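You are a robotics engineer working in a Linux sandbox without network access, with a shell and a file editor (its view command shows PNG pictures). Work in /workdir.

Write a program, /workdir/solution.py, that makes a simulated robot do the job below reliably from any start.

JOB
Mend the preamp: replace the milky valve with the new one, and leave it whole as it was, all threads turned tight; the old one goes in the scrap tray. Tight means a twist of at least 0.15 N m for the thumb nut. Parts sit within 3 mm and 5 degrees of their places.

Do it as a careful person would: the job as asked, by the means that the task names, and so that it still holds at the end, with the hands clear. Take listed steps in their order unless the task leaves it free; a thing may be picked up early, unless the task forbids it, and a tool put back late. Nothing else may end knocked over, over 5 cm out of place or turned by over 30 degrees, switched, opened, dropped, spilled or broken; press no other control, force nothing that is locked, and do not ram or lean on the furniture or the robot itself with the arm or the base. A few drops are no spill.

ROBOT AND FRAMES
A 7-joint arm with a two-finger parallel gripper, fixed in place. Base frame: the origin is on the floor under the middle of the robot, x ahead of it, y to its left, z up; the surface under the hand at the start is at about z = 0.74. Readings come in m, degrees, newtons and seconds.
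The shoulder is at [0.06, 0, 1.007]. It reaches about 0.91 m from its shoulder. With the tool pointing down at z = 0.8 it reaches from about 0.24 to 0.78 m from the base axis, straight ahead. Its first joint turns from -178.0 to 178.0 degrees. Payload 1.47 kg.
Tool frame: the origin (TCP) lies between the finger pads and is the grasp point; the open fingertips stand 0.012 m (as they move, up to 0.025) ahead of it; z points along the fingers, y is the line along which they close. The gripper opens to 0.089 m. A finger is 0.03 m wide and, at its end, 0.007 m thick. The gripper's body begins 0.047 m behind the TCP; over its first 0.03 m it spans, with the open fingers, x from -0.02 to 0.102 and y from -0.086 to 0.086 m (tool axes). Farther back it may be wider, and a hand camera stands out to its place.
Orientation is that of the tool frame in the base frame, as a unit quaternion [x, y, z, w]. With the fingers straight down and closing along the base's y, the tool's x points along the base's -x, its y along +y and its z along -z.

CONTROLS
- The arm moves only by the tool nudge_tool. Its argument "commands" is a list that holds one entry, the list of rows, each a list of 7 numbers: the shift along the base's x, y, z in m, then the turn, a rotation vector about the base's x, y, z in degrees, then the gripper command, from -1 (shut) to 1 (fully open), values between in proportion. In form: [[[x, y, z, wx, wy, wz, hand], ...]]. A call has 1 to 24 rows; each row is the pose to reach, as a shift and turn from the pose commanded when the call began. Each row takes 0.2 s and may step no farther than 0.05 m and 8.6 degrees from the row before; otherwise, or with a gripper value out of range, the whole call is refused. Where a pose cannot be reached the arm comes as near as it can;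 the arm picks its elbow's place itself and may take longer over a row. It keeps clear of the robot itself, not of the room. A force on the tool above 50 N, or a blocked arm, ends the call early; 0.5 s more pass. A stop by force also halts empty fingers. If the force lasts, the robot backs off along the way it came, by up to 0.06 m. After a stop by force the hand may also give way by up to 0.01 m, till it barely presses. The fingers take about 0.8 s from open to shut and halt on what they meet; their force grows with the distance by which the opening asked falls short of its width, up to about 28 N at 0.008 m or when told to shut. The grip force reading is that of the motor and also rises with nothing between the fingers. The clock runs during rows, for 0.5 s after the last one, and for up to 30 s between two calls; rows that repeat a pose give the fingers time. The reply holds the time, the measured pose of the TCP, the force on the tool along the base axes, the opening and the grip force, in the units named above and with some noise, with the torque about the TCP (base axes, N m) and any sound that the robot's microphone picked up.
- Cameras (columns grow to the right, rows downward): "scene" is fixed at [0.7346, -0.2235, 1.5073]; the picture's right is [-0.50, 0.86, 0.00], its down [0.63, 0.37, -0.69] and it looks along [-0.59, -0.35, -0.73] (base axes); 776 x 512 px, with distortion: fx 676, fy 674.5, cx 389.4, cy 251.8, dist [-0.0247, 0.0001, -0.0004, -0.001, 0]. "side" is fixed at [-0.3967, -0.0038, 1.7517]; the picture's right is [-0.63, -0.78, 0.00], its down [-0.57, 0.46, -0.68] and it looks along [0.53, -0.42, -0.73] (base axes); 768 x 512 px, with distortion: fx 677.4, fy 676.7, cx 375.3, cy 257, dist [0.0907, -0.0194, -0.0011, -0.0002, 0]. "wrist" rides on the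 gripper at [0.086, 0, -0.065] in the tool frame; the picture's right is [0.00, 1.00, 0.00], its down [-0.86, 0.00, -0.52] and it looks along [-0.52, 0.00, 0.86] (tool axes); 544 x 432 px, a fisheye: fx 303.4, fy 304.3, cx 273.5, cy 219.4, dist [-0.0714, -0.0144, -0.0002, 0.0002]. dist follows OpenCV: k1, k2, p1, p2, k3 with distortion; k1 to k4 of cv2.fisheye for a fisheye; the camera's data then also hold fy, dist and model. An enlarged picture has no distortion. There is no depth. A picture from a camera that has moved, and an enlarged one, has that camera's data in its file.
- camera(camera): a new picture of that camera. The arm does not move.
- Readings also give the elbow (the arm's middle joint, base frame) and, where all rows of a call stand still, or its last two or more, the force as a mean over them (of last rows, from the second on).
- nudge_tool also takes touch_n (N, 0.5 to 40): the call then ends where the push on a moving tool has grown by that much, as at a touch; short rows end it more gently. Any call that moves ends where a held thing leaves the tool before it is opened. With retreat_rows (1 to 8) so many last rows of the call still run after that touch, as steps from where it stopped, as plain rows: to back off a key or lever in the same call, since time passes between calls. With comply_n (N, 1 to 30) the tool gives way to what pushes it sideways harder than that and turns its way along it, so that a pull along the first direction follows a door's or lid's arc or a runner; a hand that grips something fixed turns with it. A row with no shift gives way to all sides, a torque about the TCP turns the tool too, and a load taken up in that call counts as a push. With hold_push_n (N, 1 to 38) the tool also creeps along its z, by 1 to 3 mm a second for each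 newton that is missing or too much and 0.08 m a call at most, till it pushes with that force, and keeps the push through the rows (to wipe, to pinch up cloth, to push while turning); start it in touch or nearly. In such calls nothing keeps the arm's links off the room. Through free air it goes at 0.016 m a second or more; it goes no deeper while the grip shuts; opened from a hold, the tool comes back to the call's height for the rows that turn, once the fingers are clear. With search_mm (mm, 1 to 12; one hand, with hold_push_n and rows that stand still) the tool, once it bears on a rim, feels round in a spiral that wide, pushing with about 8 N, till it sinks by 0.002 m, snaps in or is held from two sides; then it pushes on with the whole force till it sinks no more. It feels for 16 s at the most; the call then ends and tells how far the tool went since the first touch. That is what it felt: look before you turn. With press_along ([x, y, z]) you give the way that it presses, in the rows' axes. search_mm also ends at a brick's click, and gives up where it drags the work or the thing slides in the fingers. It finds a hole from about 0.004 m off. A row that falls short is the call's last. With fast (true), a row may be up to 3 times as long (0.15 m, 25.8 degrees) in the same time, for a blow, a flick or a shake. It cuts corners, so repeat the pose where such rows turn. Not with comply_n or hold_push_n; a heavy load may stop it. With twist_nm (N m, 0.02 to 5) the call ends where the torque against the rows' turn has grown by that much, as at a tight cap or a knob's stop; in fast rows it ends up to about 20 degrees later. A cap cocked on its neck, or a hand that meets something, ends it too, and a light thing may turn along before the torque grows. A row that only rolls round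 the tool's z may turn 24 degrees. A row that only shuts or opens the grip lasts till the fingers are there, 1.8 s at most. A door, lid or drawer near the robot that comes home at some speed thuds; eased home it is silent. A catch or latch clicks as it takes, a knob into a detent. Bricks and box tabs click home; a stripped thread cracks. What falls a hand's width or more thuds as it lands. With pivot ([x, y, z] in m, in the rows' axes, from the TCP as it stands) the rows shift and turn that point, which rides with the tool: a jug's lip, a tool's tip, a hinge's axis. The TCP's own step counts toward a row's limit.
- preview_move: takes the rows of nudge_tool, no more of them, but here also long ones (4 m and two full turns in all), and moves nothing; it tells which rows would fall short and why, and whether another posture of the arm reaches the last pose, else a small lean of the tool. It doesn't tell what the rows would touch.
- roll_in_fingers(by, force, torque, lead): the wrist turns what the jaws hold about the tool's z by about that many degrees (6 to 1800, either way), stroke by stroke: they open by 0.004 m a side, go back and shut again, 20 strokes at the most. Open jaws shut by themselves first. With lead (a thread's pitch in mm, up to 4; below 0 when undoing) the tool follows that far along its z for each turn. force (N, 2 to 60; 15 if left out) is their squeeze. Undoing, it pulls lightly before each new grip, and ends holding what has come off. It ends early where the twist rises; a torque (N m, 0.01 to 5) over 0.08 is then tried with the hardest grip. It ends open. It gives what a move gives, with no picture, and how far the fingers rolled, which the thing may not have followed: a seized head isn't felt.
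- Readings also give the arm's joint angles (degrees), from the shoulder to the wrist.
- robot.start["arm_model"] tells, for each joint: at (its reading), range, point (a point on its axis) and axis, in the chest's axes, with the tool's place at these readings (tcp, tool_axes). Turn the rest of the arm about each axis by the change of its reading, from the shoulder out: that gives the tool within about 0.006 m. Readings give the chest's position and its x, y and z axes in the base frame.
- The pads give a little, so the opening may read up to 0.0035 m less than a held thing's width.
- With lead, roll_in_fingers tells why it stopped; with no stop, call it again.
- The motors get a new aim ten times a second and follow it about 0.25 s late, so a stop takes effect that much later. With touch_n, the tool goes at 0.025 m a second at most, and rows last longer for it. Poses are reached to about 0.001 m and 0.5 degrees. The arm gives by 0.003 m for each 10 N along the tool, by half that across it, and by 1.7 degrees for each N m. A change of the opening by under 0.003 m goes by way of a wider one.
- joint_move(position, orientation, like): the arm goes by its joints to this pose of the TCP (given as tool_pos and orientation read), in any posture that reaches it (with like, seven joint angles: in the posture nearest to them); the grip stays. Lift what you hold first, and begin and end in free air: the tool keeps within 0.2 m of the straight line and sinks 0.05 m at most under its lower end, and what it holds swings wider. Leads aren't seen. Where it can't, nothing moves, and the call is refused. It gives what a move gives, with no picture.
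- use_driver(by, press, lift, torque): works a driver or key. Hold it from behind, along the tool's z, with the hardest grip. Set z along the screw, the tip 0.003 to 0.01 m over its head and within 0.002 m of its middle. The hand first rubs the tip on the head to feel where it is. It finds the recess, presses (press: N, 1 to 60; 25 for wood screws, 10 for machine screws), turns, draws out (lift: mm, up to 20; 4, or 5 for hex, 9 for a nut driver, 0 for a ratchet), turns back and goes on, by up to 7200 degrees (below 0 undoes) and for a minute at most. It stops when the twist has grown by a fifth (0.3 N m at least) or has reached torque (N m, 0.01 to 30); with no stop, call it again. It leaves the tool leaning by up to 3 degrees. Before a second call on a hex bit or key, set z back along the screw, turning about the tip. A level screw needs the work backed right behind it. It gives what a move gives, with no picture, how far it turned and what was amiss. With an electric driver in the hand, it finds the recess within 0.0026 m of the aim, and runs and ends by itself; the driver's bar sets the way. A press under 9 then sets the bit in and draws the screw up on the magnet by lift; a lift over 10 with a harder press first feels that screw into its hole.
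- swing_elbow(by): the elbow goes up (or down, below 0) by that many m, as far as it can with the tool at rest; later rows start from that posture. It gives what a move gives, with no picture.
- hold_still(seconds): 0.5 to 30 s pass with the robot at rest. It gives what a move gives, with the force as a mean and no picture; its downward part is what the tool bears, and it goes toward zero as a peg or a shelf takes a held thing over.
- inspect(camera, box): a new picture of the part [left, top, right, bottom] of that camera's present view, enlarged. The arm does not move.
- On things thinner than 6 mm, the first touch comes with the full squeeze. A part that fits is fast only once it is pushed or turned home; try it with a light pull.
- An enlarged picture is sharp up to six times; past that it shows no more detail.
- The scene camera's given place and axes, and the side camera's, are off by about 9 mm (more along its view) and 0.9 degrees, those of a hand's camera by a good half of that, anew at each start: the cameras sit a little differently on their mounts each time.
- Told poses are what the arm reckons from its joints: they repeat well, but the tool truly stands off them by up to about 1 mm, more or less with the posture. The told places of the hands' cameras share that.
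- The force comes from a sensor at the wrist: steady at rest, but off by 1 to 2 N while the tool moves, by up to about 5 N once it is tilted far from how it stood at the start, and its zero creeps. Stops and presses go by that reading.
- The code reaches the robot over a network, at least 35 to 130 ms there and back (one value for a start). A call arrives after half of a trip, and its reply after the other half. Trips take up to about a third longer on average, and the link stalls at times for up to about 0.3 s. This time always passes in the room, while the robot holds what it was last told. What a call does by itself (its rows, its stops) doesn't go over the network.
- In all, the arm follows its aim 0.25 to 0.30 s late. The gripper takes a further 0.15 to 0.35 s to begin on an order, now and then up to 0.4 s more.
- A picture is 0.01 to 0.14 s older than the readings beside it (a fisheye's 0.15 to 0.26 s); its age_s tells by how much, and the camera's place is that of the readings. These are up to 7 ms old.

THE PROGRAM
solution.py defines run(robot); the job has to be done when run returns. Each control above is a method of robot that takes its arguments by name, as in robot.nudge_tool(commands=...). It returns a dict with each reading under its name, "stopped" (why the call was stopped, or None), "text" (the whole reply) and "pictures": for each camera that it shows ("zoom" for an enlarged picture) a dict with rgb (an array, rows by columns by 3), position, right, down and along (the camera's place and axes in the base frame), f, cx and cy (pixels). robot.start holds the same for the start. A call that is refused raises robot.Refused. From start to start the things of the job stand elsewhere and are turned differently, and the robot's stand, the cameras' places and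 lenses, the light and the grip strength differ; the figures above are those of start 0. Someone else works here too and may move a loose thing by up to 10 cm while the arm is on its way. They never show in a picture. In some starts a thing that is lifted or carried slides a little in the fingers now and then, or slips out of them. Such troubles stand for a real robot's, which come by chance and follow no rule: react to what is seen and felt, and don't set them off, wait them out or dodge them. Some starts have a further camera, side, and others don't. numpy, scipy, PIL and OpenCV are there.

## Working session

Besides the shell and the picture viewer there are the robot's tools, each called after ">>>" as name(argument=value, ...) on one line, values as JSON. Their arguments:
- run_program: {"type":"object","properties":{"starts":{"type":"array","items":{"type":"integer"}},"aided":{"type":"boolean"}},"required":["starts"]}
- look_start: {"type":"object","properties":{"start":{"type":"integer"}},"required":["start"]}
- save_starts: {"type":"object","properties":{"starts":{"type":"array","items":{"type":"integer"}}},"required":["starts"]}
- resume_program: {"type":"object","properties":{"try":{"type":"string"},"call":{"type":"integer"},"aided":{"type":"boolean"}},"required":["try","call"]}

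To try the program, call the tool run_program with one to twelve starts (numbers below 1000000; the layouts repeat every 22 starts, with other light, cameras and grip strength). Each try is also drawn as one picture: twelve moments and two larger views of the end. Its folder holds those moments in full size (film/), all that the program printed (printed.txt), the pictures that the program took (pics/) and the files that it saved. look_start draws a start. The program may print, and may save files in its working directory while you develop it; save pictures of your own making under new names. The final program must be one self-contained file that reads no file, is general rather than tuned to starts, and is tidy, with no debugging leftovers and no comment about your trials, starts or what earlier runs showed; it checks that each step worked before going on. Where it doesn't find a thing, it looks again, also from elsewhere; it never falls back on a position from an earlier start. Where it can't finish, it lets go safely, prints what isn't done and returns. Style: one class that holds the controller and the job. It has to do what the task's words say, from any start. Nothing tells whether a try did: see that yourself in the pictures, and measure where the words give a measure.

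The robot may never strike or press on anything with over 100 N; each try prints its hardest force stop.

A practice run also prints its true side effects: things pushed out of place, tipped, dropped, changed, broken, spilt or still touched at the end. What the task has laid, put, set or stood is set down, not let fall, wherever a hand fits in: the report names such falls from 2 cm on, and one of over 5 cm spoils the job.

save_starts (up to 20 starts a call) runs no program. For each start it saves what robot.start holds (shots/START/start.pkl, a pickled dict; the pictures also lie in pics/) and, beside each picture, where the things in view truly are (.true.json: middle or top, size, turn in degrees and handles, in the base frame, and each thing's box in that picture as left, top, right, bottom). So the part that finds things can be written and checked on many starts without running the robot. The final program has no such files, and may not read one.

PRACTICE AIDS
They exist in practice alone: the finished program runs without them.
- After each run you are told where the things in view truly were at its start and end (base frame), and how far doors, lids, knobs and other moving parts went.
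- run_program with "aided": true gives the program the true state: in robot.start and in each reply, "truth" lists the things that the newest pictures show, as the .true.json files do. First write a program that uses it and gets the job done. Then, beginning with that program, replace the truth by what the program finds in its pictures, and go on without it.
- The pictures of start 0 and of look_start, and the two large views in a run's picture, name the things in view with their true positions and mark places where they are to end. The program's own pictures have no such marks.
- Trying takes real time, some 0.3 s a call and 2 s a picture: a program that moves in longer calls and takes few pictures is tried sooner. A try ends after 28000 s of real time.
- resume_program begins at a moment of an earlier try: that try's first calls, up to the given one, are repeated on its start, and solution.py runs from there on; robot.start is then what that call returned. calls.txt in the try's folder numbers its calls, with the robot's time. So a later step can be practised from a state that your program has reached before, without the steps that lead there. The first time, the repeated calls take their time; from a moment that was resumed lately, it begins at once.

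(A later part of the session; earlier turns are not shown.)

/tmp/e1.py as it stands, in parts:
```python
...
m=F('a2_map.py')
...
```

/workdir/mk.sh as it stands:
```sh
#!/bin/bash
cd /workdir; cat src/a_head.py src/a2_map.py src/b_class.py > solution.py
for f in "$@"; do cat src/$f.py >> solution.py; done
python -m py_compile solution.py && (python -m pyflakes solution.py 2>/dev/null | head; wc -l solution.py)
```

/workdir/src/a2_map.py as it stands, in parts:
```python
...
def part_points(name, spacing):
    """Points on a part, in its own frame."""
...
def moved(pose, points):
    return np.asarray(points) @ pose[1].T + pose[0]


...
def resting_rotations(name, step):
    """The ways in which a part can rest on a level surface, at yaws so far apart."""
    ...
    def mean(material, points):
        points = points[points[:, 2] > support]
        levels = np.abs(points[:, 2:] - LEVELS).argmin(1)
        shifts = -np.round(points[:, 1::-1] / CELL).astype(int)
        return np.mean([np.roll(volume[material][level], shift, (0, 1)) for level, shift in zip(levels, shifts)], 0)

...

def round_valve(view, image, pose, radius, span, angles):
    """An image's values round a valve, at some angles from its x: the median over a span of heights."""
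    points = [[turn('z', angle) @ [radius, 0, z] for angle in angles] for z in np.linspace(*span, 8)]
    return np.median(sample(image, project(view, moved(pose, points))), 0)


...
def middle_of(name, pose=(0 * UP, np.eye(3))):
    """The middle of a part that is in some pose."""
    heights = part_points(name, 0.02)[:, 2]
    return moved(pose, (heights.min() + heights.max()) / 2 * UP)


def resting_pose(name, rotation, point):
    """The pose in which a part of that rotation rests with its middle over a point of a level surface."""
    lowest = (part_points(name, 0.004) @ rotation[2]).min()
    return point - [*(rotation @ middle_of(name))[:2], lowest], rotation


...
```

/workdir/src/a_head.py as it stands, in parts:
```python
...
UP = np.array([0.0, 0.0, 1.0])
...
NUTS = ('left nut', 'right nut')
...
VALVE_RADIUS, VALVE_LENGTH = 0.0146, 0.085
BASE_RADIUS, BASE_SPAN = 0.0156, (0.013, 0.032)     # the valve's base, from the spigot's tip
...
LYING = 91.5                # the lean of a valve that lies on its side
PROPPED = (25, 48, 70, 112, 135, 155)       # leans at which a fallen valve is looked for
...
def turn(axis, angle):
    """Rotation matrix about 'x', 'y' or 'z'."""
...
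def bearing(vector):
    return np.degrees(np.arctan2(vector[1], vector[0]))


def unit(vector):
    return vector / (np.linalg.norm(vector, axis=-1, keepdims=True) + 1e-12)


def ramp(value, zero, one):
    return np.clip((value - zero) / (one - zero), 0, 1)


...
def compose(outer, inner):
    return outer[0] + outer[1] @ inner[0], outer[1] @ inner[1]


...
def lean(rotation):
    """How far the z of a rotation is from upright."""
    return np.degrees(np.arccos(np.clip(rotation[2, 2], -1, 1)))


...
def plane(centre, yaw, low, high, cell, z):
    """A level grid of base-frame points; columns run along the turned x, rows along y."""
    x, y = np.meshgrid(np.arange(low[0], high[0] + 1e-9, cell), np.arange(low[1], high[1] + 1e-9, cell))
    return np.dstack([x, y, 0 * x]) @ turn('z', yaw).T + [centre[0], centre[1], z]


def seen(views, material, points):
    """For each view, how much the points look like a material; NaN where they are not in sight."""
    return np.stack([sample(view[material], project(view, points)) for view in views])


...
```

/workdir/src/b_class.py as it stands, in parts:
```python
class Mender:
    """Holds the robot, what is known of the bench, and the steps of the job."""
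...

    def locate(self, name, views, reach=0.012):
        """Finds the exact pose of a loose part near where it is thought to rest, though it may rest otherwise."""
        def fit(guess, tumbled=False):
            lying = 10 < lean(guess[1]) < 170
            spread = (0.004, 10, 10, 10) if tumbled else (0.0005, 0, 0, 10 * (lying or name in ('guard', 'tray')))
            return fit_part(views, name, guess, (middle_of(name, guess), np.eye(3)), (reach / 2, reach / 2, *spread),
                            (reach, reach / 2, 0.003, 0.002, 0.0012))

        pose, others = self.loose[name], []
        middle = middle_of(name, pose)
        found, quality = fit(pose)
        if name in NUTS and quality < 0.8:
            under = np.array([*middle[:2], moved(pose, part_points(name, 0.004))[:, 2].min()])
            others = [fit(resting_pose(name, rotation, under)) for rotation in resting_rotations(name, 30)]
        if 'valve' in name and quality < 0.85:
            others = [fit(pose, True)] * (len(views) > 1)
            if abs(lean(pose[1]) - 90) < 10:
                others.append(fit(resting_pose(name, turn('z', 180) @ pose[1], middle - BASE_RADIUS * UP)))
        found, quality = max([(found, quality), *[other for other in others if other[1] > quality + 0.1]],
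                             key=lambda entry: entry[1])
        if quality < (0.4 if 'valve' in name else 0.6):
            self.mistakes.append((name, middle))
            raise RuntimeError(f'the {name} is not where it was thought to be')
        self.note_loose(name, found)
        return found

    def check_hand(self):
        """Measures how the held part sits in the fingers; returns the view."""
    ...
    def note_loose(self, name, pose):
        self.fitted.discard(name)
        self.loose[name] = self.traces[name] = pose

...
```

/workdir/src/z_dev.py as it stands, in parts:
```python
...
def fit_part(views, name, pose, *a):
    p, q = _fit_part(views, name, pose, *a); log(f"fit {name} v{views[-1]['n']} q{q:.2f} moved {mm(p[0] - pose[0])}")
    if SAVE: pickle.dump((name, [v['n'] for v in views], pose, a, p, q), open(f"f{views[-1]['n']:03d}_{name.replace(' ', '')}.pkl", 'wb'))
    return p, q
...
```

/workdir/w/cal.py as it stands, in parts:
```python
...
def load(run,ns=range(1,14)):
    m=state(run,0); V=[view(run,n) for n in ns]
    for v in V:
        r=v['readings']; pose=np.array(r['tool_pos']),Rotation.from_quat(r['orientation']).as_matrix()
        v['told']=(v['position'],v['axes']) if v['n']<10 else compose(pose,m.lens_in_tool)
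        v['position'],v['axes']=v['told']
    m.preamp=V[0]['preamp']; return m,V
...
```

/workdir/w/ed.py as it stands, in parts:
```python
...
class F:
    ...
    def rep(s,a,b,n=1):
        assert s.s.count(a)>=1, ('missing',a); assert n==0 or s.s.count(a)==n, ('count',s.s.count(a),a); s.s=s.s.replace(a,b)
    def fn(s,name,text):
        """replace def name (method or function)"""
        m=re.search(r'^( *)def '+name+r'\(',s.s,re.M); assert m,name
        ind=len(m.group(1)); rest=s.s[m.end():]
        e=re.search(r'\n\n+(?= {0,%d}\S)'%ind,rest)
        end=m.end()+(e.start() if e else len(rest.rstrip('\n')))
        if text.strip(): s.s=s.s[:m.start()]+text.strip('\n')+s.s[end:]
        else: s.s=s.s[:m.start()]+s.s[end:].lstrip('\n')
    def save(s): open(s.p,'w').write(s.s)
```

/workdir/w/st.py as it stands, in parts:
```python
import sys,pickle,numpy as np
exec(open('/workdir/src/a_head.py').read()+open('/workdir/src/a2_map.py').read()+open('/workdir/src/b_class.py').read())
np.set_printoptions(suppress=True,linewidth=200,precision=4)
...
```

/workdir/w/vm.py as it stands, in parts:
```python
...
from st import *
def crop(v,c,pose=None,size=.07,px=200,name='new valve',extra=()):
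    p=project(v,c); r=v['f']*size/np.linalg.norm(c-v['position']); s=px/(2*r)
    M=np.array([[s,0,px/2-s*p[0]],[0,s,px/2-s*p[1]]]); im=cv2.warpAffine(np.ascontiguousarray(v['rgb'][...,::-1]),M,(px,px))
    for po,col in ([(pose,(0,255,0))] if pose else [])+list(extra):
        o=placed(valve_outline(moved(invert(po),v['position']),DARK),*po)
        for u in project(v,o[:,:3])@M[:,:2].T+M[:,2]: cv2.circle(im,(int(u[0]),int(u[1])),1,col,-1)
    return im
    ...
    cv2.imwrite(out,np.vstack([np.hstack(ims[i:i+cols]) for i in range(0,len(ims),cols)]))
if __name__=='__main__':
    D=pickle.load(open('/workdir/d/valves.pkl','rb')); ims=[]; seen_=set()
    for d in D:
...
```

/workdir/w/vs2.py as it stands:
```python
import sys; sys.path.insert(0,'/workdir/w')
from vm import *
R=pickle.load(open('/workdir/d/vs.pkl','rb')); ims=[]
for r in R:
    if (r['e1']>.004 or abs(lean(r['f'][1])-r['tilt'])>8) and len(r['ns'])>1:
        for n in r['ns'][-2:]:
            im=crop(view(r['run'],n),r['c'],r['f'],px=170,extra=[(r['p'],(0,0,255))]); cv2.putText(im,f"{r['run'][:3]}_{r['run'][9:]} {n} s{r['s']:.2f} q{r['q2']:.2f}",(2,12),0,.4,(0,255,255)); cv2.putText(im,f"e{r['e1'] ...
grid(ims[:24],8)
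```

View /tmp/a.png

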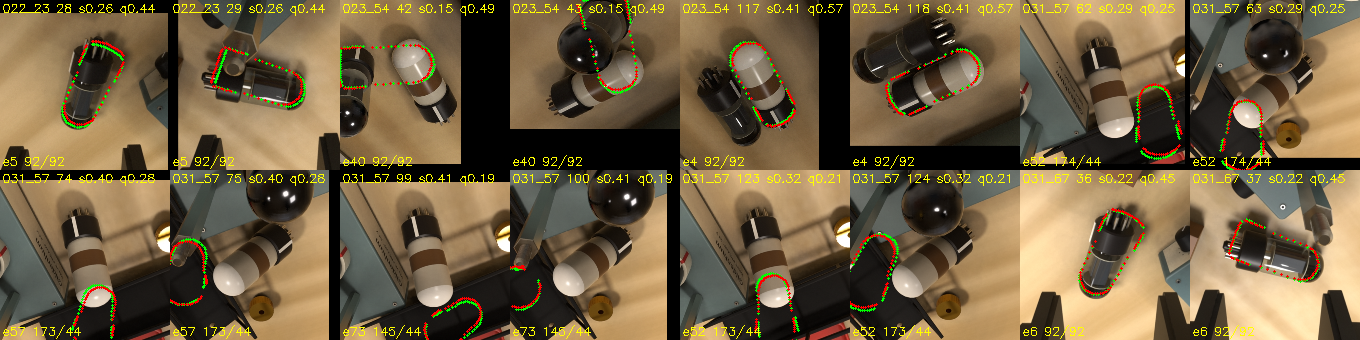

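```bash
cd /workdir && cat > w/vs.py <<'E'
import sys,time; sys.path.insert(0,'/workdir/w')
from vm import *
def valve_likeness(views, name, tips, axes):
    """How well the shades in some views match each of many valves, given by their tips and axes."""
    sections = []
    for view in views:
        sight = unit((tips + VALVE_LENGTH / 2 * axes).mean(0) - view['position'])
        across = unit(np.cross(sight, view['axes'][:, 1]))
        rays = unit(sight + plane((0, 0), 0, [-0.5] * 2, [0.5] * 2, 0.02, 0) @ [across, np.cross(sight, across), sight])
        dark, white, light = (seen([view], m, view['position']+rays)[0].ravel() for m in ('dark', 'white', 'light'))
        ok=np.isfinite(light); rays = rays.reshape(-1, 3)[ok]; dark,white,light=dark[ok],white[ok],light[ok]
        black = dark * ramp(light, -0.9, -1.5)
        if name=='new valve': shades = [(black+dark)/2, dark - 0.4*black, (black+dark)/2, 1-.7*dark]; cuts=[.033,.071]
        else: shades = [(black+dark)/2, 1-black-white/2, white, 1-white]; cuts=[.033,.057]
        offset = view['position'] - tips
        height = (offset * axes).sum(1, keepdims=True)
        radial = offset - height * axes
        slope = (axes @ rays.T).astype(np.float32); a = 1.000001 - slope ** 2; b = (radial @ rays.T).astype(np.float32) / a
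        miss = (radial ** 2).sum(1, keepdims=True).astype(np.float32) - a * b * b
        centre = height.astype(np.float32) - slope * b
        def meet(radius, low, high):
            half = slope * np.sqrt(np.maximum(radius ** 2 - miss, 0) / a)
            return (miss < radius ** 2) & (centre + np.abs(half) > low) & (centre - np.abs(half) < high), centre - half
        hit, where = meet(0.015, 0.012, 0.080)
        near = meet(0.021, 0.004, 0.089)[0] & ~hit
        masks=[hit&(where<cuts[0]),hit&(where>cuts[0])&(where<cuts[1]),hit&(where>cuts[1]),near]
        sections.append([(m@s, m.sum(1)) for m,s in zip(masks,shades)])
    total,count=np.sum(sections,0).transpose(1,0,2)
    return np.prod(total/(count+10),0)
def search(views,name,pose,support,rng,leans=None,N=400):
    middle=middle_of(name,pose)
    def score(S):
        yaw,le=np.radians(S[:,2:].T); ax=np.stack([np.sin(le)*np.cos(yaw),np.sin(le)*np.sin(yaw),np.cos(le)],1)
        low=np.minimum(np.minimum(-0.004*np.abs(np.sin(le)),0.013*np.cos(le)-.0156*np.abs(np.sin(le))),.0704*np.cos(le)-.0146)
        tips=np.c_[S[:,:2]-.0425*ax[:,:2],support-low]
        return valve_likeness(views,name,tips,ax)*(1+.1*np.isin(S[:,3],(0,LYING))),tips,ax
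    S=np.c_[middle[:2]+rng.normal(0,.012,(8*N,2)),rng.uniform(0,360,8*N),rng.choice([0,LYING,LYING,LYING,*PROPPED],8*N)]
    for k in (1,1,.7,.5,.3,.2):
        sc=score(S)[0]; best=S[np.argsort(-sc)[:40]]; S=np.repeat(best,10,0); J=k*rng.normal(0,[.005,.005,12,10],S.shape); J[::10]=0; J[(S[:,3]==0)|(S[:,3]==LYING),3]=0; S=S+J
    sc,tips,ax=score(S); i=sc.argmax()
    return (tips[i],turn('z',S[i,2])@turn('y',S[i,3])),sc[i]
if __name__=='__main__':
    D=pickle.load(open('/workdir/d/valves.pkl','rb')); ims=[]; rng=np.random.default_rng(0); R=[]
    for k,d in enumerate(D):
        if len(d['ns'])<2 and d['tilt']<5: continue
        if d['tilt']<5 and k%3: continue
        if d['c'][2]>.7575 and 86<d['tilt']<96 and k%3: continue
        vs=[view(d['run'],n) for n in d['ns']]; name=d['name']
        low=moved(d['guess'],part_points(name,.004))[:,2].min(); t=time.time()
        p,s=search(vs,name,d['guess'],low,rng); t=time.time()-t
        lying=10<lean(p[1])<170; tumb=lean(p[1])>1 and abs(lean(p[1])-LYING)>.1
        f,q=fit_part(vs,name,p,(middle_of(name,p),np.eye(3)),(.004,.004,*((.004,6,6,6) if tumb else (.0005,0,0,6*lying))),(.008,.005,.003,.002,.0012))
        R.append(dict(d,p=p,s=s,f=f,q2=q,t=t,e0=np.linalg.norm(middle_of(name,p)-d['c']),e1=np.linalg.norm(middle_of(name,f)-d['c'])))
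    pickle.dump(R,open('/workdir/d/vs.pkl','wb'))
    import collections; G=collections.defaultdict(list)
    for r in R: G[r['name'],'stand' if r['tilt']<5 else 'tray' if 86<r['tilt']<96 and r['c'][2]>.7575 else 'lie' if 86<r['tilt']<96 else 'prop',min(len(r['ns']),2)].append([r['e0']*1e3,r['e1']*1e3,abs(lean(r['f'][1])-r['tilt']),r['s'],r['q2'],r['t']])
    for k,g in sorted(G.items()): g=np.array(g); print(k,len(g),'med',np.round(np.median(g,0),2),'bad',((g[:,1]>4)|(g[:,2]>8)).sum())
E
python w/vs.py; python w/vs2.py
```

```text
('new valve', 'lie', 1) 55 med [5.07 3.23 0.5  0.18 0.64 0.13] bad 28
('new valve', 'lie', 2) 29 med [3.02 1.59 0.5  0.16 0.8  0.14] bad 4
('new valve', 'stand', 2) 44 med [1.92 1.94 0.   0.15 0.91 0.15] bad 0
('old valve', 'lie', 1) 10 med [1.4  1.47 0.5  0.3  0.9  0.13] bad 2
('old valve', 'lie', 2) 28 med [3.5  2.3  0.5  0.29 0.63 0.19] bad 2
('old valve', 'prop', 1) 9 med [40.29 38.43 47.5   0.29  0.29  0.18] bad 9
('old valve', 'prop', 2) 10 med [1.88 2.27 0.16 0.23 0.85 0.14] bad 0
('old valve', 'tray', 1) 23 med [1.65 2.02 0.5  0.13 0.79 0.17] bad 1
('old valve', 'tray', 2) 1 med [2.46 1.48 4.5  0.32 0.79 0.25] bad 0
```

View /tmp/a.png

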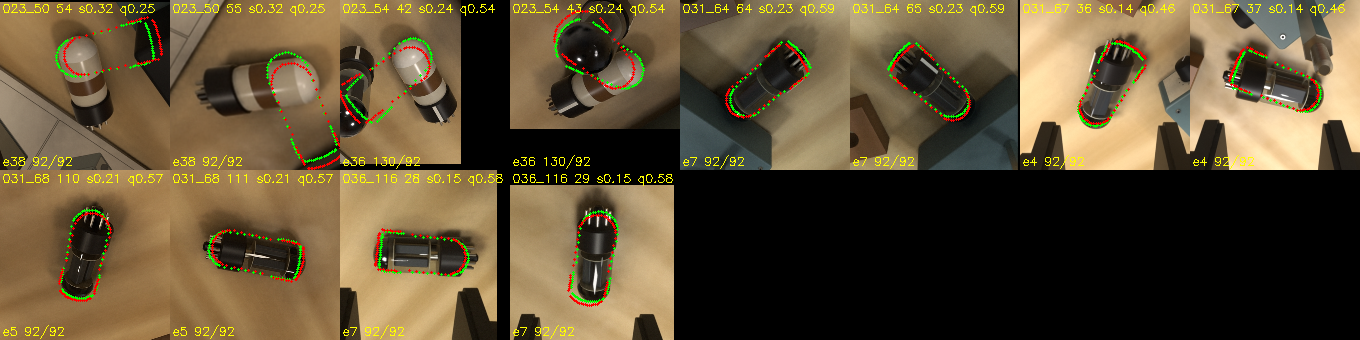

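```bash
cd /workdir && cp -r src src_bak_2210 && cat w/ed.py && cat > /tmp/e.py <<'E'
import sys; sys.path.insert(0,'/workdir/w')
from ed import F
f=F('/workdir/src/a2_map.py')
f.rep('''def round_valve(view''','''def valve_likeness(views, name, tips, axes):
    """How well the shades in some views match the base, middle, dome and surroundings of each of many valves."""
    sums = []
    for view in views:
        sight = unit((tips + VALVE_LENGTH / 2 * axes).mean(0) - view['position'])
        across = unit(np.cross(sight, view['axes'][:, 1]))
        rays = unit(sight + plane((0, 0), 0, [-0.5] * 2, [0.5] * 2, 0.02, 0) @ [across, np.cross(sight, across), sight])
        shades = np.array([seen([view], key, view['position'] + rays)[0] for key in ('wood', 'dark', 'white', 'light')])
        rays, (wood, dark, white, light) = rays[np.isfinite(shades[0])], shades[:, np.isfinite(shades[0])]
        black = dark * (1 + ramp(light, -0.9, -1.5)) / 2
        wanted, neck = (black, (1 - black) * (1 - 0.7 * wood), white, 1 - white), 0.057
        if name == 'new valve':
            wanted, neck = (black, 1.5 * dark - black, black, 1 - 0.7 * dark), 0.071
        # Each ray's nearest approach to each axis, and from that where it enters a cylinder round the axis.
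        height = ((view['position'] - tips) * axes).sum(1, keepdims=True)
        radial, slope = view['position'] - tips - height * axes, axes @ rays.T
        way = -radial @ rays.T / (1.000001 - slope ** 2)
        miss, height = (radial ** 2).sum(1, keepdims=True) + way * (radial @ rays.T), height + slope * way
        hits = []
        for radius, middle, half in ((0.021, 0.0465, 0.0425), (0.015, 0.046, 0.034)):
            depth = slope * np.sqrt(np.maximum(radius ** 2 - miss, 0) / (1.000001 - slope ** 2))
            hits.append((miss < radius ** 2) & (np.abs(height - middle) < half + np.abs(depth)))
        section = np.where(hits[1], np.searchsorted([BASE_SPAN[1], neck], height - depth), 4 - hits[0])
        sums.append([((section == index) @ shade, (section == index).sum(1)) for index, shade in enumerate(wanted)])
    total, count = np.sum(sums, 0).transpose(1, 0, 2)
    return np.prod(total / (count + 10), 0)


def search_valve(views, name, point, chance):
    """The pose of a valve that rests near a point of a level surface, by a random search on its shades."""
    def ranked(states):
        yaws, leans = np.radians(states[:, 2:].T)
        axes = np.stack([np.sin(leans) * np.cos(yaws), np.sin(leans) * np.sin(yaws), np.cos(leans)], 1)
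        lowest = (part_points(name, 0.01) @ axes.T).min(0)
        tips = point + np.column_stack([states[:, :2] - VALVE_LENGTH / 2 * axes[:, :2], -lowest])
        return states[np.argsort(-valve_likeness(views, name, tips, axes) * (10 + np.isin(states[:, 3], (0, LYING))))]

    states = np.column_stack([chance.normal(0, 0.012, (3000, 2)), chance.uniform(0, 360, 3000),
                              chance.choice([0, LYING, LYING, LYING, *PROPPED], 3000)])
    for scale in (1, 1, 0.7, 0.5, 0.3, 0.2):
        best = ranked(states)[:40]
        spread = scale * np.array([[0.005, 0.005, 12, 10 * (angle not in (0, LYING))] for angle in best[:, 3]])
        states = np.vstack([best, *chance.normal(best, spread, (9, 40, 4))])
    x, y, yaw, angle = ranked(states)[0]
    return resting_pose(name, turn('z', yaw) @ turn('y', angle), point + [x, y, 0])


def round_valve(view''')
f.save()
f=F('/workdir/src/b_class.py')
f.fn('locate','''    def locate(self, name, views, reach=0.012):
        """Finds the exact pose of a loose part near where it is thought to rest, though it may rest otherwise."""
        def fit(guess, tumbled=False):
            lying = 10 < lean(guess[1]) < 170
            spread = (0.004, 10, 10, 10) if tumbled else (0.0005, 0, 0, 10 * (lying or name in ('guard', 'tray')))
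            return fit_part(views, name, guess, (middle_of(name, guess), np.eye(3)), (reach / 2, reach / 2, *spread),
                            (reach, reach / 2, 0.003, 0.002, 0.0012))

        def best(present, others, margin=0.1):
            return max([present, *[other for other in others if other[1] > present[1] + margin]], key=lambda entry: entry[1])

        pose = self.loose[name]
        under = np.array([*middle_of(name, pose)[:2], moved(pose, part_points(name, 0.004))[:, 2].min()])
        result = fit(pose)
        if name in NUTS and result[1] < 0.8:
            result = best(result, [fit(resting_pose(name, rotation, under)) for rotation in resting_rotations(name, 30)])
        if 'valve' in name and len(views) > 1 and result[1] < 0.85:
            guesses = [result[0], search_valve(views, name, under, self.chance)]
            guesses += [compose(guess, (0.096 * UP, turn('y', 180) @ turn('y', 0))) for guess in guesses if abs(lean(guess[1]) - 90) < 10]
            result = best(result, [fit(guess) for guess in guesses[1:]], 0)
            result = best(result, [fit(result[0], True)])
        if result[1] < (0.4 if 'valve' in name else 0.6):
            self.mistakes.append((name, middle_of(name, pose)))
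            raise RuntimeError(f'the {name} is not where it was thought to be')
        self.note_loose(name, result[0])
        return result[0]
''')
f.rep('''            guesses += [compose(guess, (0.096 * UP, turn('y', 180) @ turn('y', 0))) for guess in guesses if abs(lean(guess[1]) - 90) < 10]
''','''            guesses += [end_for_end(guess) for guess in guesses if abs(lean(guess[1]) - 90) < 10]
''')
f.save()
f=F('/workdir/src/a2_map.py')
f.rep('''def round_valve(view''','''def end_for_end(pose):
    """A lying valve turned half round about the middle of its body."""
    return pose[0] + 0.096 * pose[1][:, 2] * [1, 1, 0], turn('z', 180) @ pose[1]


def round_valve(view''')
f.save()
E
python /tmp/e.py && cat > w/vl.py <<'E'
import sys,time; sys.path.insert(0,'/workdir/w')
from vm import *
import vm,st
D=pickle.load(open('/workdir/d/valves.pkl','rb')); rng=np.random.default_rng(0); R=[]
mode=sys.argv[1]
for k,d in enumerate(D):
    if len(d['ns'])<2 or d['tilt']<5 and k%3: continue
    vs=[view(d['run'],n) for n in d['ns']]; name=d['name']
    m=Mender.__new__(Mender); m.chance=rng; m.traces={}; m.fitted=set(); m.mistakes=[]
    g=d['guess']
    if mode=='noisy':
        low=moved(g,part_points(name,.004))[:,2].min(); c=np.array([*(d['c'][:2]+rng.normal(0,.006,2)),low])
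        g=resting_pose(name,turn('z',bearing(g[1][:,2])+rng.choice([0,180])+rng.normal(0,15))@turn('y',rng.choice([lean(g[1]),lean(g[1]),LYING,70])),c)
    m.loose={name:g}; t=time.time(); Q=[]
    def fp(*a,_f=fit_part): r=_f(*a); Q.append(r); return r
    st.fit_part=fp
    try: f=m.locate(name,vs); q=[r[1] for r in Q if r[0] is f][0]
    except RuntimeError: f=g; q=0
    R.append(dict(d,p=g,s=len(Q),f=f,q2=q,t=time.time()-t,e0=np.linalg.norm(middle_of(name,g)-d['c']),e1=np.linalg.norm(middle_of(name,f)-d['c'])))
pickle.dump(R,open('/workdir/d/vs.pkl','wb'))
import collections; G=collections.defaultdict(list)
for r in R: G[r['name'],'stand' if r['tilt']<5 else 'tray' if 86<r['tilt']<96 and r['c'][2]>.7575 else 'lie' if 86<r['tilt']<96 else 'prop'].append([r['e0']*1e3,r['e1']*1e3,abs(lean(r['f'][1])-r['tilt']),r['s'],r['q2'],r['t']])
for k,g in sorted(G.items()): g=np.array(g); print(k,len(g),'med',np.round(np.median(g,0),2),'bad',((g[:,1]>4)|(g[:,2]>8)).sum())
E
python w/vl.py plain; python w/vl.py noisy; python w/vs2.py
```

```text
import re
class F:
    def __init__(s,p): s.p='/workdir/src/'+p; s.s=open(s.p).read()
    def rep(s,a,b,n=1):
        assert s.s.count(a)>=1, ('missing',a); assert n==0 or s.s.count(a)==n, ('count',s.s.count(a),a); s.s=s.s.replace(a,b)
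    def fn(s,name,text):
        """replace def name (method or function)"""
        m=re.search(r'^( *)def '+name+r'\(',s.s,re.M); assert m,name
        ind=len(m.group(1)); rest=s.s[m.end():]
        e=re.search(r'\n\n+(?= {0,%d}\S)'%ind,rest)
        end=m.end()+(e.start() if e else len(rest.rstrip('\n')))
        if text.strip(): s.s=s.s[:m.start()]+text.strip('\n')+s.s[end:]
        else: s.s=s.s[:m.start()]+s.s[end:].lstrip('\n')
    def save(s): open(s.p,'w').write(s.s)Traceback (most recent call last):
  File "/tmp/e.py", line 3, in <module>
    f=F('/workdir/src/a2_map.py')
  File "/workdir/w/ed.py", line 3, in __init__
    def __init__(s,p): s.p='/workdir/src/'+p; s.s=open(s.p).read()
                                                  ~~~~^^^^^
FileNotFoundError: [Errno 2] No such file or directory: '/workdir/src//workdir/src/a2_map.py'
python3.13: can't open file '/workdir/w/vl.py': [Errno 2] No such file or directory
python3.13: can't open file '/workdir/w/vl.py': [Errno 2] No such file or directory
```

View /tmp/a.png

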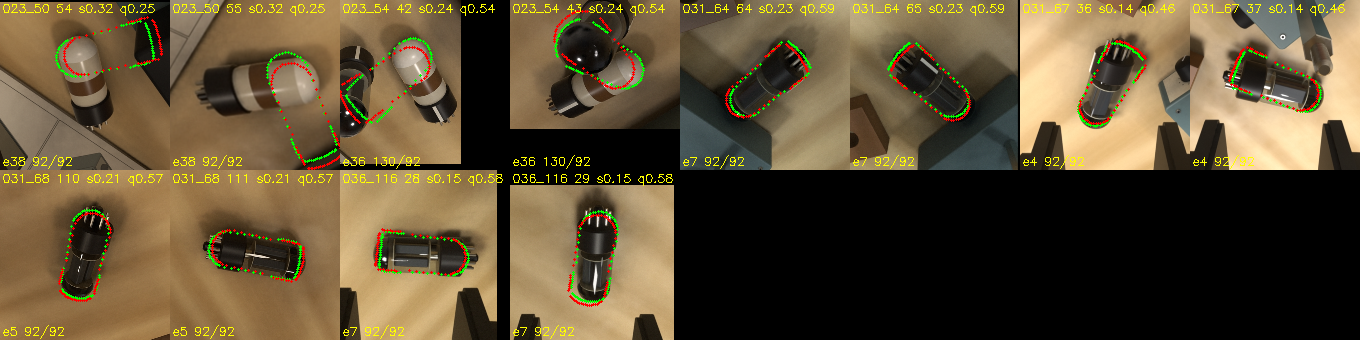

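```bash
cd /workdir && sed -i "s#/workdir/src/##" /tmp/e.py && python /tmp/e.py; cat > w/vl.py <<'E'
import sys,time; sys.path.insert(0,'/workdir/w')
from vm import *
import vm,st
D=pickle.load(open('/workdir/d/valves.pkl','rb')); rng=np.random.default_rng(0); R=[]
mode=sys.argv[1]; F0=fit_part
for k,d in enumerate(D):
    if len(d['ns'])<2 or d['tilt']<5 and k%3: continue
    vs=[view(d['run'],n) for n in d['ns']]; name=d['name']
    m=Mender.__new__(Mender); m.chance=rng; m.traces={}; m.fitted=set(); m.mistakes=[]
    g=d['guess']
    if mode=='noisy':
        low=moved(g,part_points(name,.004))[:,2].min(); c=np.array([*(d['c'][:2]+rng.normal(0,.006,2)),low])
        g=resting_pose(name,turn('z',bearing(g[1][:,2])+rng.choice([0,180])+rng.normal(0,15))@turn('y',rng.choice([lean(g[1]),lean(g[1]),LYING,70])),c)
    m.loose={name:g}; t=time.time(); Q=[]
    def fp(*a): r=F0(*a); Q.append(r); return r
    st.fit_part=fp
    try: f=m.locate(name,vs); q=[r[1] for r in Q if r[0] is f][0]
    except RuntimeError: f=g; q=0
    R.append(dict(d,p=g,s=len(Q),f=f,q2=q,t=time.time()-t,e0=np.linalg.norm(middle_of(name,g)-d['c']),e1=np.linalg.norm(middle_of(name,f)-d['c'])))
pickle.dump(R,open('/workdir/d/vs.pkl','wb'))
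import collections; G=collections.defaultdict(list)
for r in R: G[r['name'],'stand' if r['tilt']<5 else 'tray' if 86<r['tilt']<96 and r['c'][2]>.7575 else 'lie' if 86<r['tilt']<96 else 'prop'].append([r['e0']*1e3,r['e1']*1e3,abs(lean(r['f'][1])-r['tilt']),r['s'],r['q2'],r['t']])
for k,g in sorted(G.items()): g=np.array(g); print(k,len(g),'med',np.round(np.median(g,0),2),'bad',((g[:,1]>4)|(g[:,2]>4)).sum())
E
sed -i "s/r\['tilt'\])>8/r['tilt'])>4/" w/vs2.py
python w/vl.py plain; python w/vl.py noisy; python w/vs2.py
```

```text
('new valve', 'lie') 29 med [7.09 1.53 0.5  5.   0.88 0.4 ] bad 1
('new valve', 'stand') 44 med [2.56 1.93 0.   1.   0.92 0.02] bad 0
('old valve', 'lie') 28 med [6.48 2.31 0.5  5.   0.8  0.52] bad 5
('old valve', 'prop') 10 med [14.61  2.63  2.06  3.    0.79  0.4 ] bad 3
('old valve', 'tray') 1 med [11.21  1.74  0.32  5.    0.98  0.54] bad 0
('new valve', 'lie') 29 med [8.62 1.52 0.5  5.   0.86 0.38] bad 2
('new valve', 'stand') 44 med [15.51  1.93  0.    3.    0.92  0.34] bad 0
('old valve', 'lie') 28 med [9.43 2.23 0.5  5.   0.82 0.51] bad 4
('old valve', 'prop') 10 med [11.59  2.56  0.5   3.    0.85  0.36] bad 1
('old valve', 'tray') 1 med [9.62 1.74 0.31 4.   0.98 0.49] bad 0
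```

View /tmp/a.png

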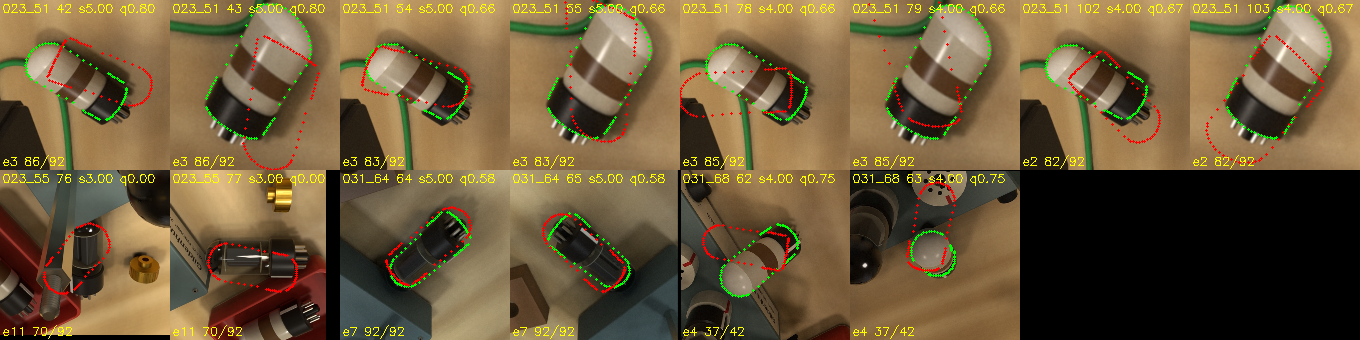

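```bash
cd /workdir && cat w/res.py w/lg.sh w/sum.sh && ./mk.sh z_dev && python w/res.py 034_start111 210
```

```text
import sys,base64,zlib,pickle,re,os
d=f'/workdir/runs/{sys.argv[1]}'; n=int(sys.argv[2]); st=pickle.load(open(f'{d}/state{n}.pkl','rb'))
if 'clutter' not in st and st['chart']:
    first=int(re.search(r'== take_off_nut left nut call (\d+)',open(d+'/log.txt').read()).group(1))
    st['clutter']=pickle.load(open(f'{d}/state{first}.pkl','rb'))['chart'][:2]; st['mistakes']=[]
st.setdefault('felt',{n:__import__('numpy').zeros(3) for n in ('left nut','right nut')})
st.setdefault('traces',{k:v for k,v in st['loose'].items() if v})
for k in ('truths','all_truth'): st.pop(k,None)
b=base64.b64encode(zlib.compress(pickle.dumps(st))).decode()
open('/workdir/solution.py','a').write(f'\nSTATE = ({n}, "{b}")\nRECOVER_FIRST = {len(sys.argv)>3}\n')
#!/bin/bash
# condensed log: lg.sh 027_start52 [width]
python - "$@" <<'PY'
import sys,re
L=open(f'/workdir/runs/{sys.argv[1]}/log.txt').read().split('\n'); w=int(sys.argv[2]) if len(sys.argv)>2 else 170
qs=[]
for l in L:
    m=re.search(r' fit (\w+ ?\w*) v(\d+) q([\d.]+)',l)
    if m: qs.append((m.group(3),m.group(2))); continue
    if ' twist ' in l or ' wind ' in l or 'fit_preamp' in l and float(re.search(r' q([\d.]+)',l).group(1))>.6 or 'chart tray' in l or 'draw_up False' in l: continue
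    l=re.sub(r'stopped in row (\d+): ',r'r\1 ',l).replace('; the commanded pose is now the measured one','').replace("RuntimeError",'')
    l=re.sub(r' +',' ',l)
    if qs: l+=f' [v{qs[0][1]} q{qs[0][0]}'+(f' best{max(qs)[0]}/{len(qs)}' if len(qs)>1 else '')+']'; qs=[]
    print(l[:w])
PY
#!/bin/bash
# summary of a batch: sum.sh 018
for d in $(ls -d /workdir/runs/$1_start* | sort -V); do echo "## $(basename $d) $(tail -2 $d/printed.txt | tr '\n' ' ' | cut -c1-150)"; grep -E 'DROP|SETBACK|tighten |search_mm|Traceback|crack|thud|left the|shatter' $d/log.txt | sed -e "s/RuntimeError//; s/'require'//" | cut -c1-${2:-210}; done
1946 solution.py
```

>>> resume_program(try="034_start111", call=210, aided=true)

```text
start 111: the program ran to its end; ended at 827 s after 268 calls; force stops 0; side effects: none; picture: runs/037_start111/film.png
truly, at the start (base frame, m): valve guard middle [0.566, -0.291, 0.859], turned -135.0 degrees; thumb nut middle [0.614, -0.243, 0.892], turned -135.0 degrees; thumb nut middle [0.518, -0.339, 0.892], turned -135.0 degrees; valve middle [0.585, -0.272, 0.828], turned -135.0 degrees; new valve middle [0.43, -0.33, 0.755], turned 158.0 degrees; milky valve middle [0.548, -0.309, 0.828], turned -135.0 degrees; scrap tray top [0.716, -0.174, 0.744], turned -162.0 degrees; pop shield middle [0.357, -0.541, 0.869], turned -85.0 degrees; stand stem middle [0.272, -0.499, 0.78], turned -135.0 degrees; preamp gain knob middle [0.491, -0.306, 0.764], turned to -140.0 degrees (shut -140.0, open 140.0); valve holder middle [0.431, -0.234, 0.751], turned -112.0 degrees; shield holder middle [0.357, -0.541, 0.752], turned -85.0 degrees
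truly, at the end (base frame, m): valve guard middle [0.566, -0.291, 0.859], turned -135.0 degrees; thumb nut middle [0.614, -0.242, 0.892], turned 104.0 degrees; thumb nut middle [0.518, -0.339, 0.892], turned 83.0 degrees; valve middle [0.584, -0.272, 0.828], turned -135.0 degrees; new valve middle [0.548, -0.309, 0.828], turned -135.0 degrees; milky valve middle [0.718, -0.173, 0.759], turned 9.0 degrees; scrap tray top [0.716, -0.174, 0.744], turned -162.0 degrees; pop shield middle [0.357, -0.541, 0.869], turned -85.0 degrees; valve preamp middle [0.583, -0.307, 0.817], turned -135.0 degrees; preamp gain knob middle [0.49, -0.306, 0.764], turned to -140.0 degrees (shut -140.0, open 140.0); valve holder middle [0.431, -0.234, 0.751], turned -112.0 degrees
truly, parts that move: preamp gain knob turns from -140 (shut) to 140 (open) degrees: -140 at the start, -140 to -140 on the way, -140 at the end; red power switch turns from -14 (shut) to 14 (open) degrees: -14 at the start, -14 to -14 on the way, -14 at the end; desktop synth cutoff knob turns from -140 (shut) to 140 (open) degrees: 75 at the start, 75 to 75 on the way, 75 at the end; desktop synth volume knob turns from -140 (shut) to 140 (open) degrees: -60 at the start, -60 to -60 on the way, -60 at the end
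Setback: the guard is not where it was thought to be.
The preamp is mended.
clock 827.3 real 566 looks 72
```

```bash
cd /workdir && w/lg.sh 037_start111 150 | head -60; ./mk.sh z_dev && python w/res.py 036_start117 212
```

```text
 374.2 == fit_new_valve call 210
 383.6 located new valve at (125.1,-68.6,756.2) lean 91.5 err (-0.3,-1.3,1.2) tilt 92 yaw 9 [v29 q0.41 best0.84/5]
 383.6 grasp new valve h 32 lean 0 room 15 arm [ 0.43 0. 35.24 -121.1 ]
 388.9 located new valve at (124.8,-68.6,755.5) lean 91.5 err (-0.1,-1.0,0.5) tilt 92 yaw 8 [v30 q0.81]
 388.9 grasp new valve h 31 lean 0 room 15 arm [ 0.43 0. 35.12 -120.68]
 391.7 located new valve at (124.9,-68.4,755.1) lean 91.5 err (-0.1,-1.2,0.1) tilt 92 yaw 8 [v31 q0.81]
 397.1 place new valve (199.0,-189.0,757.6) h -15 room 86 arm [ 0.3 0.55 25. -91.88]
 400.9 in hand new valve change (0.2,0.5,0.4) at (240.1,-200.2,790.3) lean 91.7 err (-0.7,-1.6,-0.7) tilt 92 yaw 16 [v32 q0.80]
 403.7 ! 231 {'touch_n': 3} z 0.767 F [-0.6, -0.2, 0.0] r9 the force on the tool changed by as much as was asked; the commanded pose now lies on the r
 406.1 lower gap -1.3 push 0.0
 406.1 let go at [ 0.2329 -0.3324 0.767 ] F [-0.6, -0.2, 0.0] grip 27.3 0.0289
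 420.4 located new valve at (240.1,-199.3,756.0) lean 91.5 err (-0.1,-1.2,1.0) tilt 92 yaw 12 [v34 q0.88]
 420.4 grasp new valve h -15 lean 60 room 75 arm [ 0.4 52.33 73.1 -158.6 ]
 426.1 located new valve at (240.9,-199.5,755.7) lean 91.5 err (-0.8,-1.7,0.7) tilt 92 yaw 12 [v35 q0.94]
 426.1 grasp new valve h -15 lean 60 room 75 arm [ 0.4 52.22 73.15 -158.61]
 428.9 located new valve at (240.7,-199.1,755.4) lean 91.5 err (-0.4,-1.7,0.4) tilt 92 yaw 12 [v36 q0.88]
 434.9 place new valve (260.0,-200.0,740.0) h 15 room 78 arm [ 0.28 62.25 34.16 -54.67]
 440.6 in hand new valve change (0.7,0.6,-0.6) at (260.1,-199.7,817.5) lean 1.1 err (0.5,-0.0,1.5) tilt 1 yaw 104 [v37 q1.00]
 443.2 ! 256 {'touch_n': 3} z 0.8066 F [-0.5, -0.5, -0.4] r7 the force on the tool changed by as much as was asked; the commanded pose now lies on the
 445.2 ! 257 {'touch_n': 3} z 0.8066 F [-0.5, -0.5, 0.1] r3 the force on the tool changed by as much as was asked; the commanded pose now lies on the 
 446.3 lower gap 2.1 push 0.1
 446.3 let go at [ 0.2477 -0.3216 0.8066] F [-0.5, -0.5, 0.1] grip 28.1 0.0289
 462.3 located new valve at (262.2,-199.2,784.3) lean 0.0 err (0.4,-0.9,2.3) tilt 0 yaw 104 [v39 q0.96]
 462.3 stripe v39 None
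 469.3 located new valve at (262.2,-199.4,784.3) lean 0.0 err (0.2,-0.8,2.3) tilt 0 yaw 104 [v40 q0.92]
 469.3 stripe v40 None
 473.0 located new valve at (262.1,-199.5,784.3) lean 0.0 err (0.2,-0.6,2.3) tilt 0 yaw 104 [v41 q0.95]
 473.0 stripe v41 turn -107 at (262.1,-199.5,784.3) lean 0.0 err (0.2,-0.6,2.3) tilt 0 yaw -3
 473.0 grasp new valve h 136 lean 0 room 87 arm [ 0.31 0. 33.49 117.34]
 476.6 located new valve at (262.3,-199.9,784.0) lean 0.0 err (-0.2,-0.5,2.0) tilt 0 yaw -3 [v42 q0.88]
 476.6 grasp new valve h 136 lean 0 room 87 arm [ 0.31 0. 33.42 117.29]
 480.6 located new valve at (262.1,-199.7,783.7) lean 0.0 err (0.2,-0.5,1.7) tilt 0 yaw -3 [v43 q0.96]
 486.1 in hand new valve change (-0.6,-0.1,0.8) at (261.9,-198.8,803.5) lean 0.4 err (0.9,-0.0,0.5) tilt 0 yaw -3 [v44 q0.93]
 486.1 stripe_angle v44 3.8 at (261.9,-198.8,803.5) lean 0.4 err (0.9,-0.0,0.5) tilt 0 yaw 1
 493.1 in hand new valve change (-0.5,0.0,0.3) at (25.6,0.5,889.1) lean 0.2 err (0.9,0.4,0.1) tilt 0 yaw 0 [v46 q1.00 best1.00/2]
 496.3 ! 293 {'touch_n': 10} z 0.8554 F [-0.5, -0.6, 0.2] heard: snap | r17 the force on the tool changed by as much as was asked; the commanded pose 
 500.3 lower gap 0.0 push 0.2
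 500.3 let go at [ 0.5483 -0.309 0.8554] F [-0.5, -0.6, 0.2] grip 27.6 0.0289
 519.2 stripe_error v48 0.00042215873330618656 at (26.0,0.0,828.5) lean 0.0 err (0.3,-0.6,0.5) tilt 0 yaw 0
 519.2 == refit_guard call 303
 526.9 grasp guard h 0 lean 0 room 51 arm [ 0.39 0. 35.01 -48.06]
 532.0 SETBACK ('the guard is not where it was thought to be') ['refit_guard', 'pick_up', 'locate', 'locate'] call 311 view 50 [v50 q0.16]
 532.0 == recover call 311
 565.1 chart left nut at (-120.0,-120.0,748.0) lean 0.0 err (0.5,-0.5,0.0) tilt 0 yaw -59
 565.1 chart right nut at (-0.0,-220.0,748.0) lean 0.0 err (-0.0,-0.7,0.0) tilt 0 yaw -70
 565.1 chart guard at (-228.0,-180.0,764.5) lean 0.0 err (0.4,0.3,0.5) tilt 0 yaw 0
 565.1 chart old valve at (-196.0,24.0,756.5) lean 91.5 err (4.1,3.5,-2.5) tilt 92 yaw 16
 565.1 preamp at (0.0,0.0,859.5) lean 0.0 err (-33.4,-288.2,95.5) tilt 0 yaw 0 mount (0.2,-0.5,-3.0)
 565.1 == refit_guard call 333
 572.5 grasp guard h -180 lean 0 room 82 arm [ 0.47 0. 41.53 134.69]
 577.6 located guard at (-227.6,-180.3,764.4) lean 0.0 err (-0.1,0.3,0.4) tilt 0 yaw 0 [v61 q1.00]
 577.6 grasp guard h -180 lean 0 room 82 arm [ 0.47 0. 41.47 134.52]
 580.4 located guard at (-227.6,-179.8,764.3) lean 0.0 err (0.3,-0.1,0.3) tilt 0 yaw 0 [v62 q1.00]
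 591.0 in hand guard change (0.4,-0.1,-0.5) at (0.1,0.5,939.2) lean 0.1 err (-0.0,-0.6,0.2) tilt 0 yaw 0 [v63 q0.98]
 595.3 ! 351 {'touch_n': 5} z 0.8882 F [-1.3, -0.3, -0.1] r13 the force on the tool changed by as much as was asked; the commanded pose now lies on th
 598.5 lower gap 0.7 push -0.1
 598.5 let go at [ 0.5669 -0.2912 0.8882] F [-1.3, -0.3, -0.1] grip 27.5 0.0521
 602.6 == refit_nut left nut call 355 [v64 q0.92]
 605.5 grasp left nut h -175 lean 0 room 28 arm [ 0.44 0. 36.29 116.51]
 610.1 located left nut at (-120.5,-120.6,748.0) lean 0.0 err (0.5,0.3,0.0) tilt 0 yaw -59 [v66 q1.00]
1946 solution.py
```

>>> resume_program(try="036_start117", call=212, aided=true)

```text
start 117: the program ran to its end; ended at 764 s after 251 calls; force stops 0; side effects: none; picture: runs/038_start117/film.png
truly, at the start (base frame, m): valve guard middle [0.637, -0.291, 0.859], turned -135.0 degrees; thumb nut middle [0.685, -0.243, 0.892], turned -135.0 degrees; thumb nut middle [0.589, -0.339, 0.892], turned -135.0 degrees; valve middle [0.655, -0.272, 0.828], turned -135.0 degrees; new valve middle [0.503, -0.407, 0.782], turned -35.0 degrees; milky valve middle [0.619, -0.309, 0.828], turned -135.0 degrees; scrap tray top [0.729, -0.137, 0.744], turned -144.0 degrees; pop shield middle [0.428, -0.541, 0.869], turned -85.0 degrees; stand stem middle [0.343, -0.499, 0.78], turned -135.0 degrees; stand base middle [0.291, -0.614, 0.758], turned -135.0 degrees; shield holder middle [0.428, -0.541, 0.752], turned -85.0 degrees; valve holder middle [0.464, -0.298, 0.751], turned -136.0 degrees
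truly, at the end (base frame, m): valve guard middle [0.637, -0.291, 0.859], turned -135.0 degrees; thumb nut middle [0.685, -0.243, 0.892], turned -90.0 degrees; thumb nut middle [0.589, -0.339, 0.892], turned 74.0 degrees; valve middle [0.655, -0.272, 0.828], turned -135.0 degrees; new valve middle [0.618, -0.309, 0.828], turned -135.0 degrees; milky valve middle [0.734, -0.145, 0.759], turned -154.0 degrees; scrap tray top [0.73, -0.138, 0.744], turned -144.0 degrees; pop shield middle [0.428, -0.541, 0.869], turned -85.0 degrees; preamp gain knob middle [0.561, -0.306, 0.764], turned to -140.0 degrees (shut -140.0, open 140.0); valve preamp middle [0.654, -0.308, 0.817], turned -135.0 degrees; valve holder middle [0.464, -0.298, 0.751], turned -136.0 degrees
truly, parts that move: preamp gain knob turns from -140 (shut) to 140 (open) degrees: -140 at the start, -140 to -140 on the way, -140 at the end; red power switch turns from -14 (shut) to 14 (open) degrees: -14 at the start, -14 to -14 on the way, -14 at the end; desktop synth cutoff knob turns from -140 (shut) to 140 (open) degrees: 75 at the start, 75 to 75 on the way, 75 at the end
Setback: the arm fell short.
The preamp is mended.
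clock 764.0 real 456 looks 73
```

```bash
cd /workdir && w/lg.sh 038_start117 170 | head -32
```

```text
 362.2 == scrap_old_valve call 212
 368.1 located tray at (-172.6,-43.2,754.1) lean 0.0 err (0.2,-1.2,0.1) tilt 0 yaw 180 [v33 q1.00]
 376.0 located old valve at (11.4,-64.9,778.7) lean 40.4 err (-1.4,-0.9,3.7) tilt 44 yaw 132 [v35 q0.29 best0.71/3]
 376.0 grasp old valve h -97 lean 0 room 4 arm [ 0.51 0. 47.22 25.66]
 379.7 located old valve at (10.3,-60.9,779.1) lean 40.4 err (2.2,-2.9,4.1) tilt 44 yaw 134 [v36 q0.63]
 379.7 grasp old valve h -95 lean 0 room 4 arm [ 0.51 0. 46.49 24.42]
 382.4 located old valve at (11.8,-61.2,779.1) lean 40.4 err (1.0,-3.8,4.1) tilt 44 yaw 127 [v37 q0.75]
 382.4 grasp old valve h -102 lean 0 room 4 arm [ 0.51 0. 45.14 31.08]
 386.0 located old valve at (9.5,-59.5,779.5) lean 40.4 err (3.7,-3.4,4.5) tilt 44 yaw 128 [v38 q0.80]
 391.2 way lean 35 dome 81 h -99 tilt 5 room [0.0412 0.0307] [ 0.58 4.52 51.11 47.61]
 395.2 located tray at (-173.2,-43.3,754.9) lean 0.0 err (0.5,-0.7,0.9) tilt 0 yaw 180 [v39 q1.00]
 397.6 in hand old valve change (0.0,0.0,0.0) at (-175.9,-61.6,820.3) lean 34.6 err (2.4,-3.8,5.3) tilt 38 yaw 126 [v40 q0.18]
 400.2 ! 243 {'touch_n': 3} z 0.793 F [0.6, 0.1, 0.2] r9 the force on the tool changed by as much as was asked; the commanded pose now lies on the row's line, as far alon
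 402.6 lower gap 0.4 push 0.2
 406.9 let go at [ 0.728 -0.1338 0.7857] F [0.8, -1.0, 11.4] grip 17.4 0.0317
 413.1 SETBACK ('the arm fell short') ['scrap_old_valve', 'lay_in_tray', 'let_go', 'let_go', 'move', 'follow', 'require'] call 249 view 40
 413.1 == recover call 249
 445.0 chart new valve at (176.0,-8.0,782.5) lean 0.0 err (4.4,-2.5,0.5) tilt 0 yaw -10
 445.0 chart left nut at (-60.0,-160.0,748.0) lean 0.0 err (-0.1,-0.2,0.0) tilt 0 yaw -61
 445.0 chart right nut at (40.0,-180.0,748.0) lean 0.0 err (0.0,-0.7,0.0) tilt 0 yaw -45
 445.0 chart guard at (-116.0,-236.0,764.5) lean 0.0 err (0.8,-5.8,0.5) tilt 0 yaw 5
 445.0 chart old valve at (-172.0,-40.0,756.5) lean 91.5 err (-3.0,4.1,-2.5) tilt 92 yaw 19
 445.0 preamp at (0.0,0.0,859.5) lean 0.0 err (85.5,-254.8,95.5) tilt 0 yaw 15 mount (-4.3,2.1,4.5)
 445.0 == scrap_old_valve call 271
 454.8 located tray at (-173.2,-42.4,754.0) lean 0.0 err (0.1,-0.3,-0.0) tilt 0 yaw 180 [v50 q1.00]
 454.8 located old valve at (-167.1,-34.9,756.9) lean 91.5 err (-2.9,-3.0,-2.1) tilt 92 yaw 21 [v51 q0.57]
 454.8 == fit_new_valve call 275
 466.4 located new valve at (177.8,-14.2,782.8) lean 0.0 err (-1.3,0.6,0.8) tilt 0 yaw 167 [v53 q0.72 best0.78/3]
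 466.4 stripe v53 turn -170 at (177.8,-14.2,782.8) lean 0.0 err (-1.3,0.6,0.8) tilt 0 yaw -3
 466.4 grasp new valve h -121 lean 0 room 33 arm [ 0.53 0. 50.09 32.91]
 470.1 located new valve at (177.9,-12.8,782.6) lean 0.0 err (-0.3,-0.4,0.6) tilt 0 yaw -3 [v54 q0.88]
 470.1 grasp new valve h -125 lean 0 room 33 arm [ 0.53 0. 50.24 36.9 ]
```

```bash
cd /workdir && grep -nE '^ *24[3-9]|^ *250' runs/038_start117/calls.txt | cut -c1-330; sed -n '/397.6/,/413.1/p' runs/038_start117/log.txt | cut -c1-330
```

```text
243:243 402.6 s nudge_tool
244:244 403.9 s nudge_tool
245:245 406.9 s nudge_tool
246:246 409.0 s nudge_tool
247:247 410.4 s nudge_tool
248:248 411.6 s nudge_tool
249:249 413.1 s nudge_tool
250:250 415.9 s nudge_tool
 397.6  fit held valve v40 q0.18 moved (0.3,1.1,0.4)
 397.6  in hand old valve change (0.0,0.0,0.0) at (-175.9,-61.6,820.3) lean 34.6 err (2.4,-3.8,5.3) tilt 38 yaw 126
 400.2  ! 243 {'touch_n': 3} z 0.793 F [0.6, 0.1, 0.2] stopped in row 9: the force on the tool changed by as much as was asked; the commanded pose now lies on the row's line, as far along as the tool got
 402.6  lower gap 0.4 push 0.2
 406.9  let go at [ 0.728  -0.1338  0.7857] F [0.8, -1.0, 11.4] grip 17.4 0.0317
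 413.1  SETBACK RuntimeError('the arm fell short') ['scrap_old_valve', 'lay_in_tray', 'let_go', 'let_go', 'move', 'follow', 'require'] call 249 view 40
```

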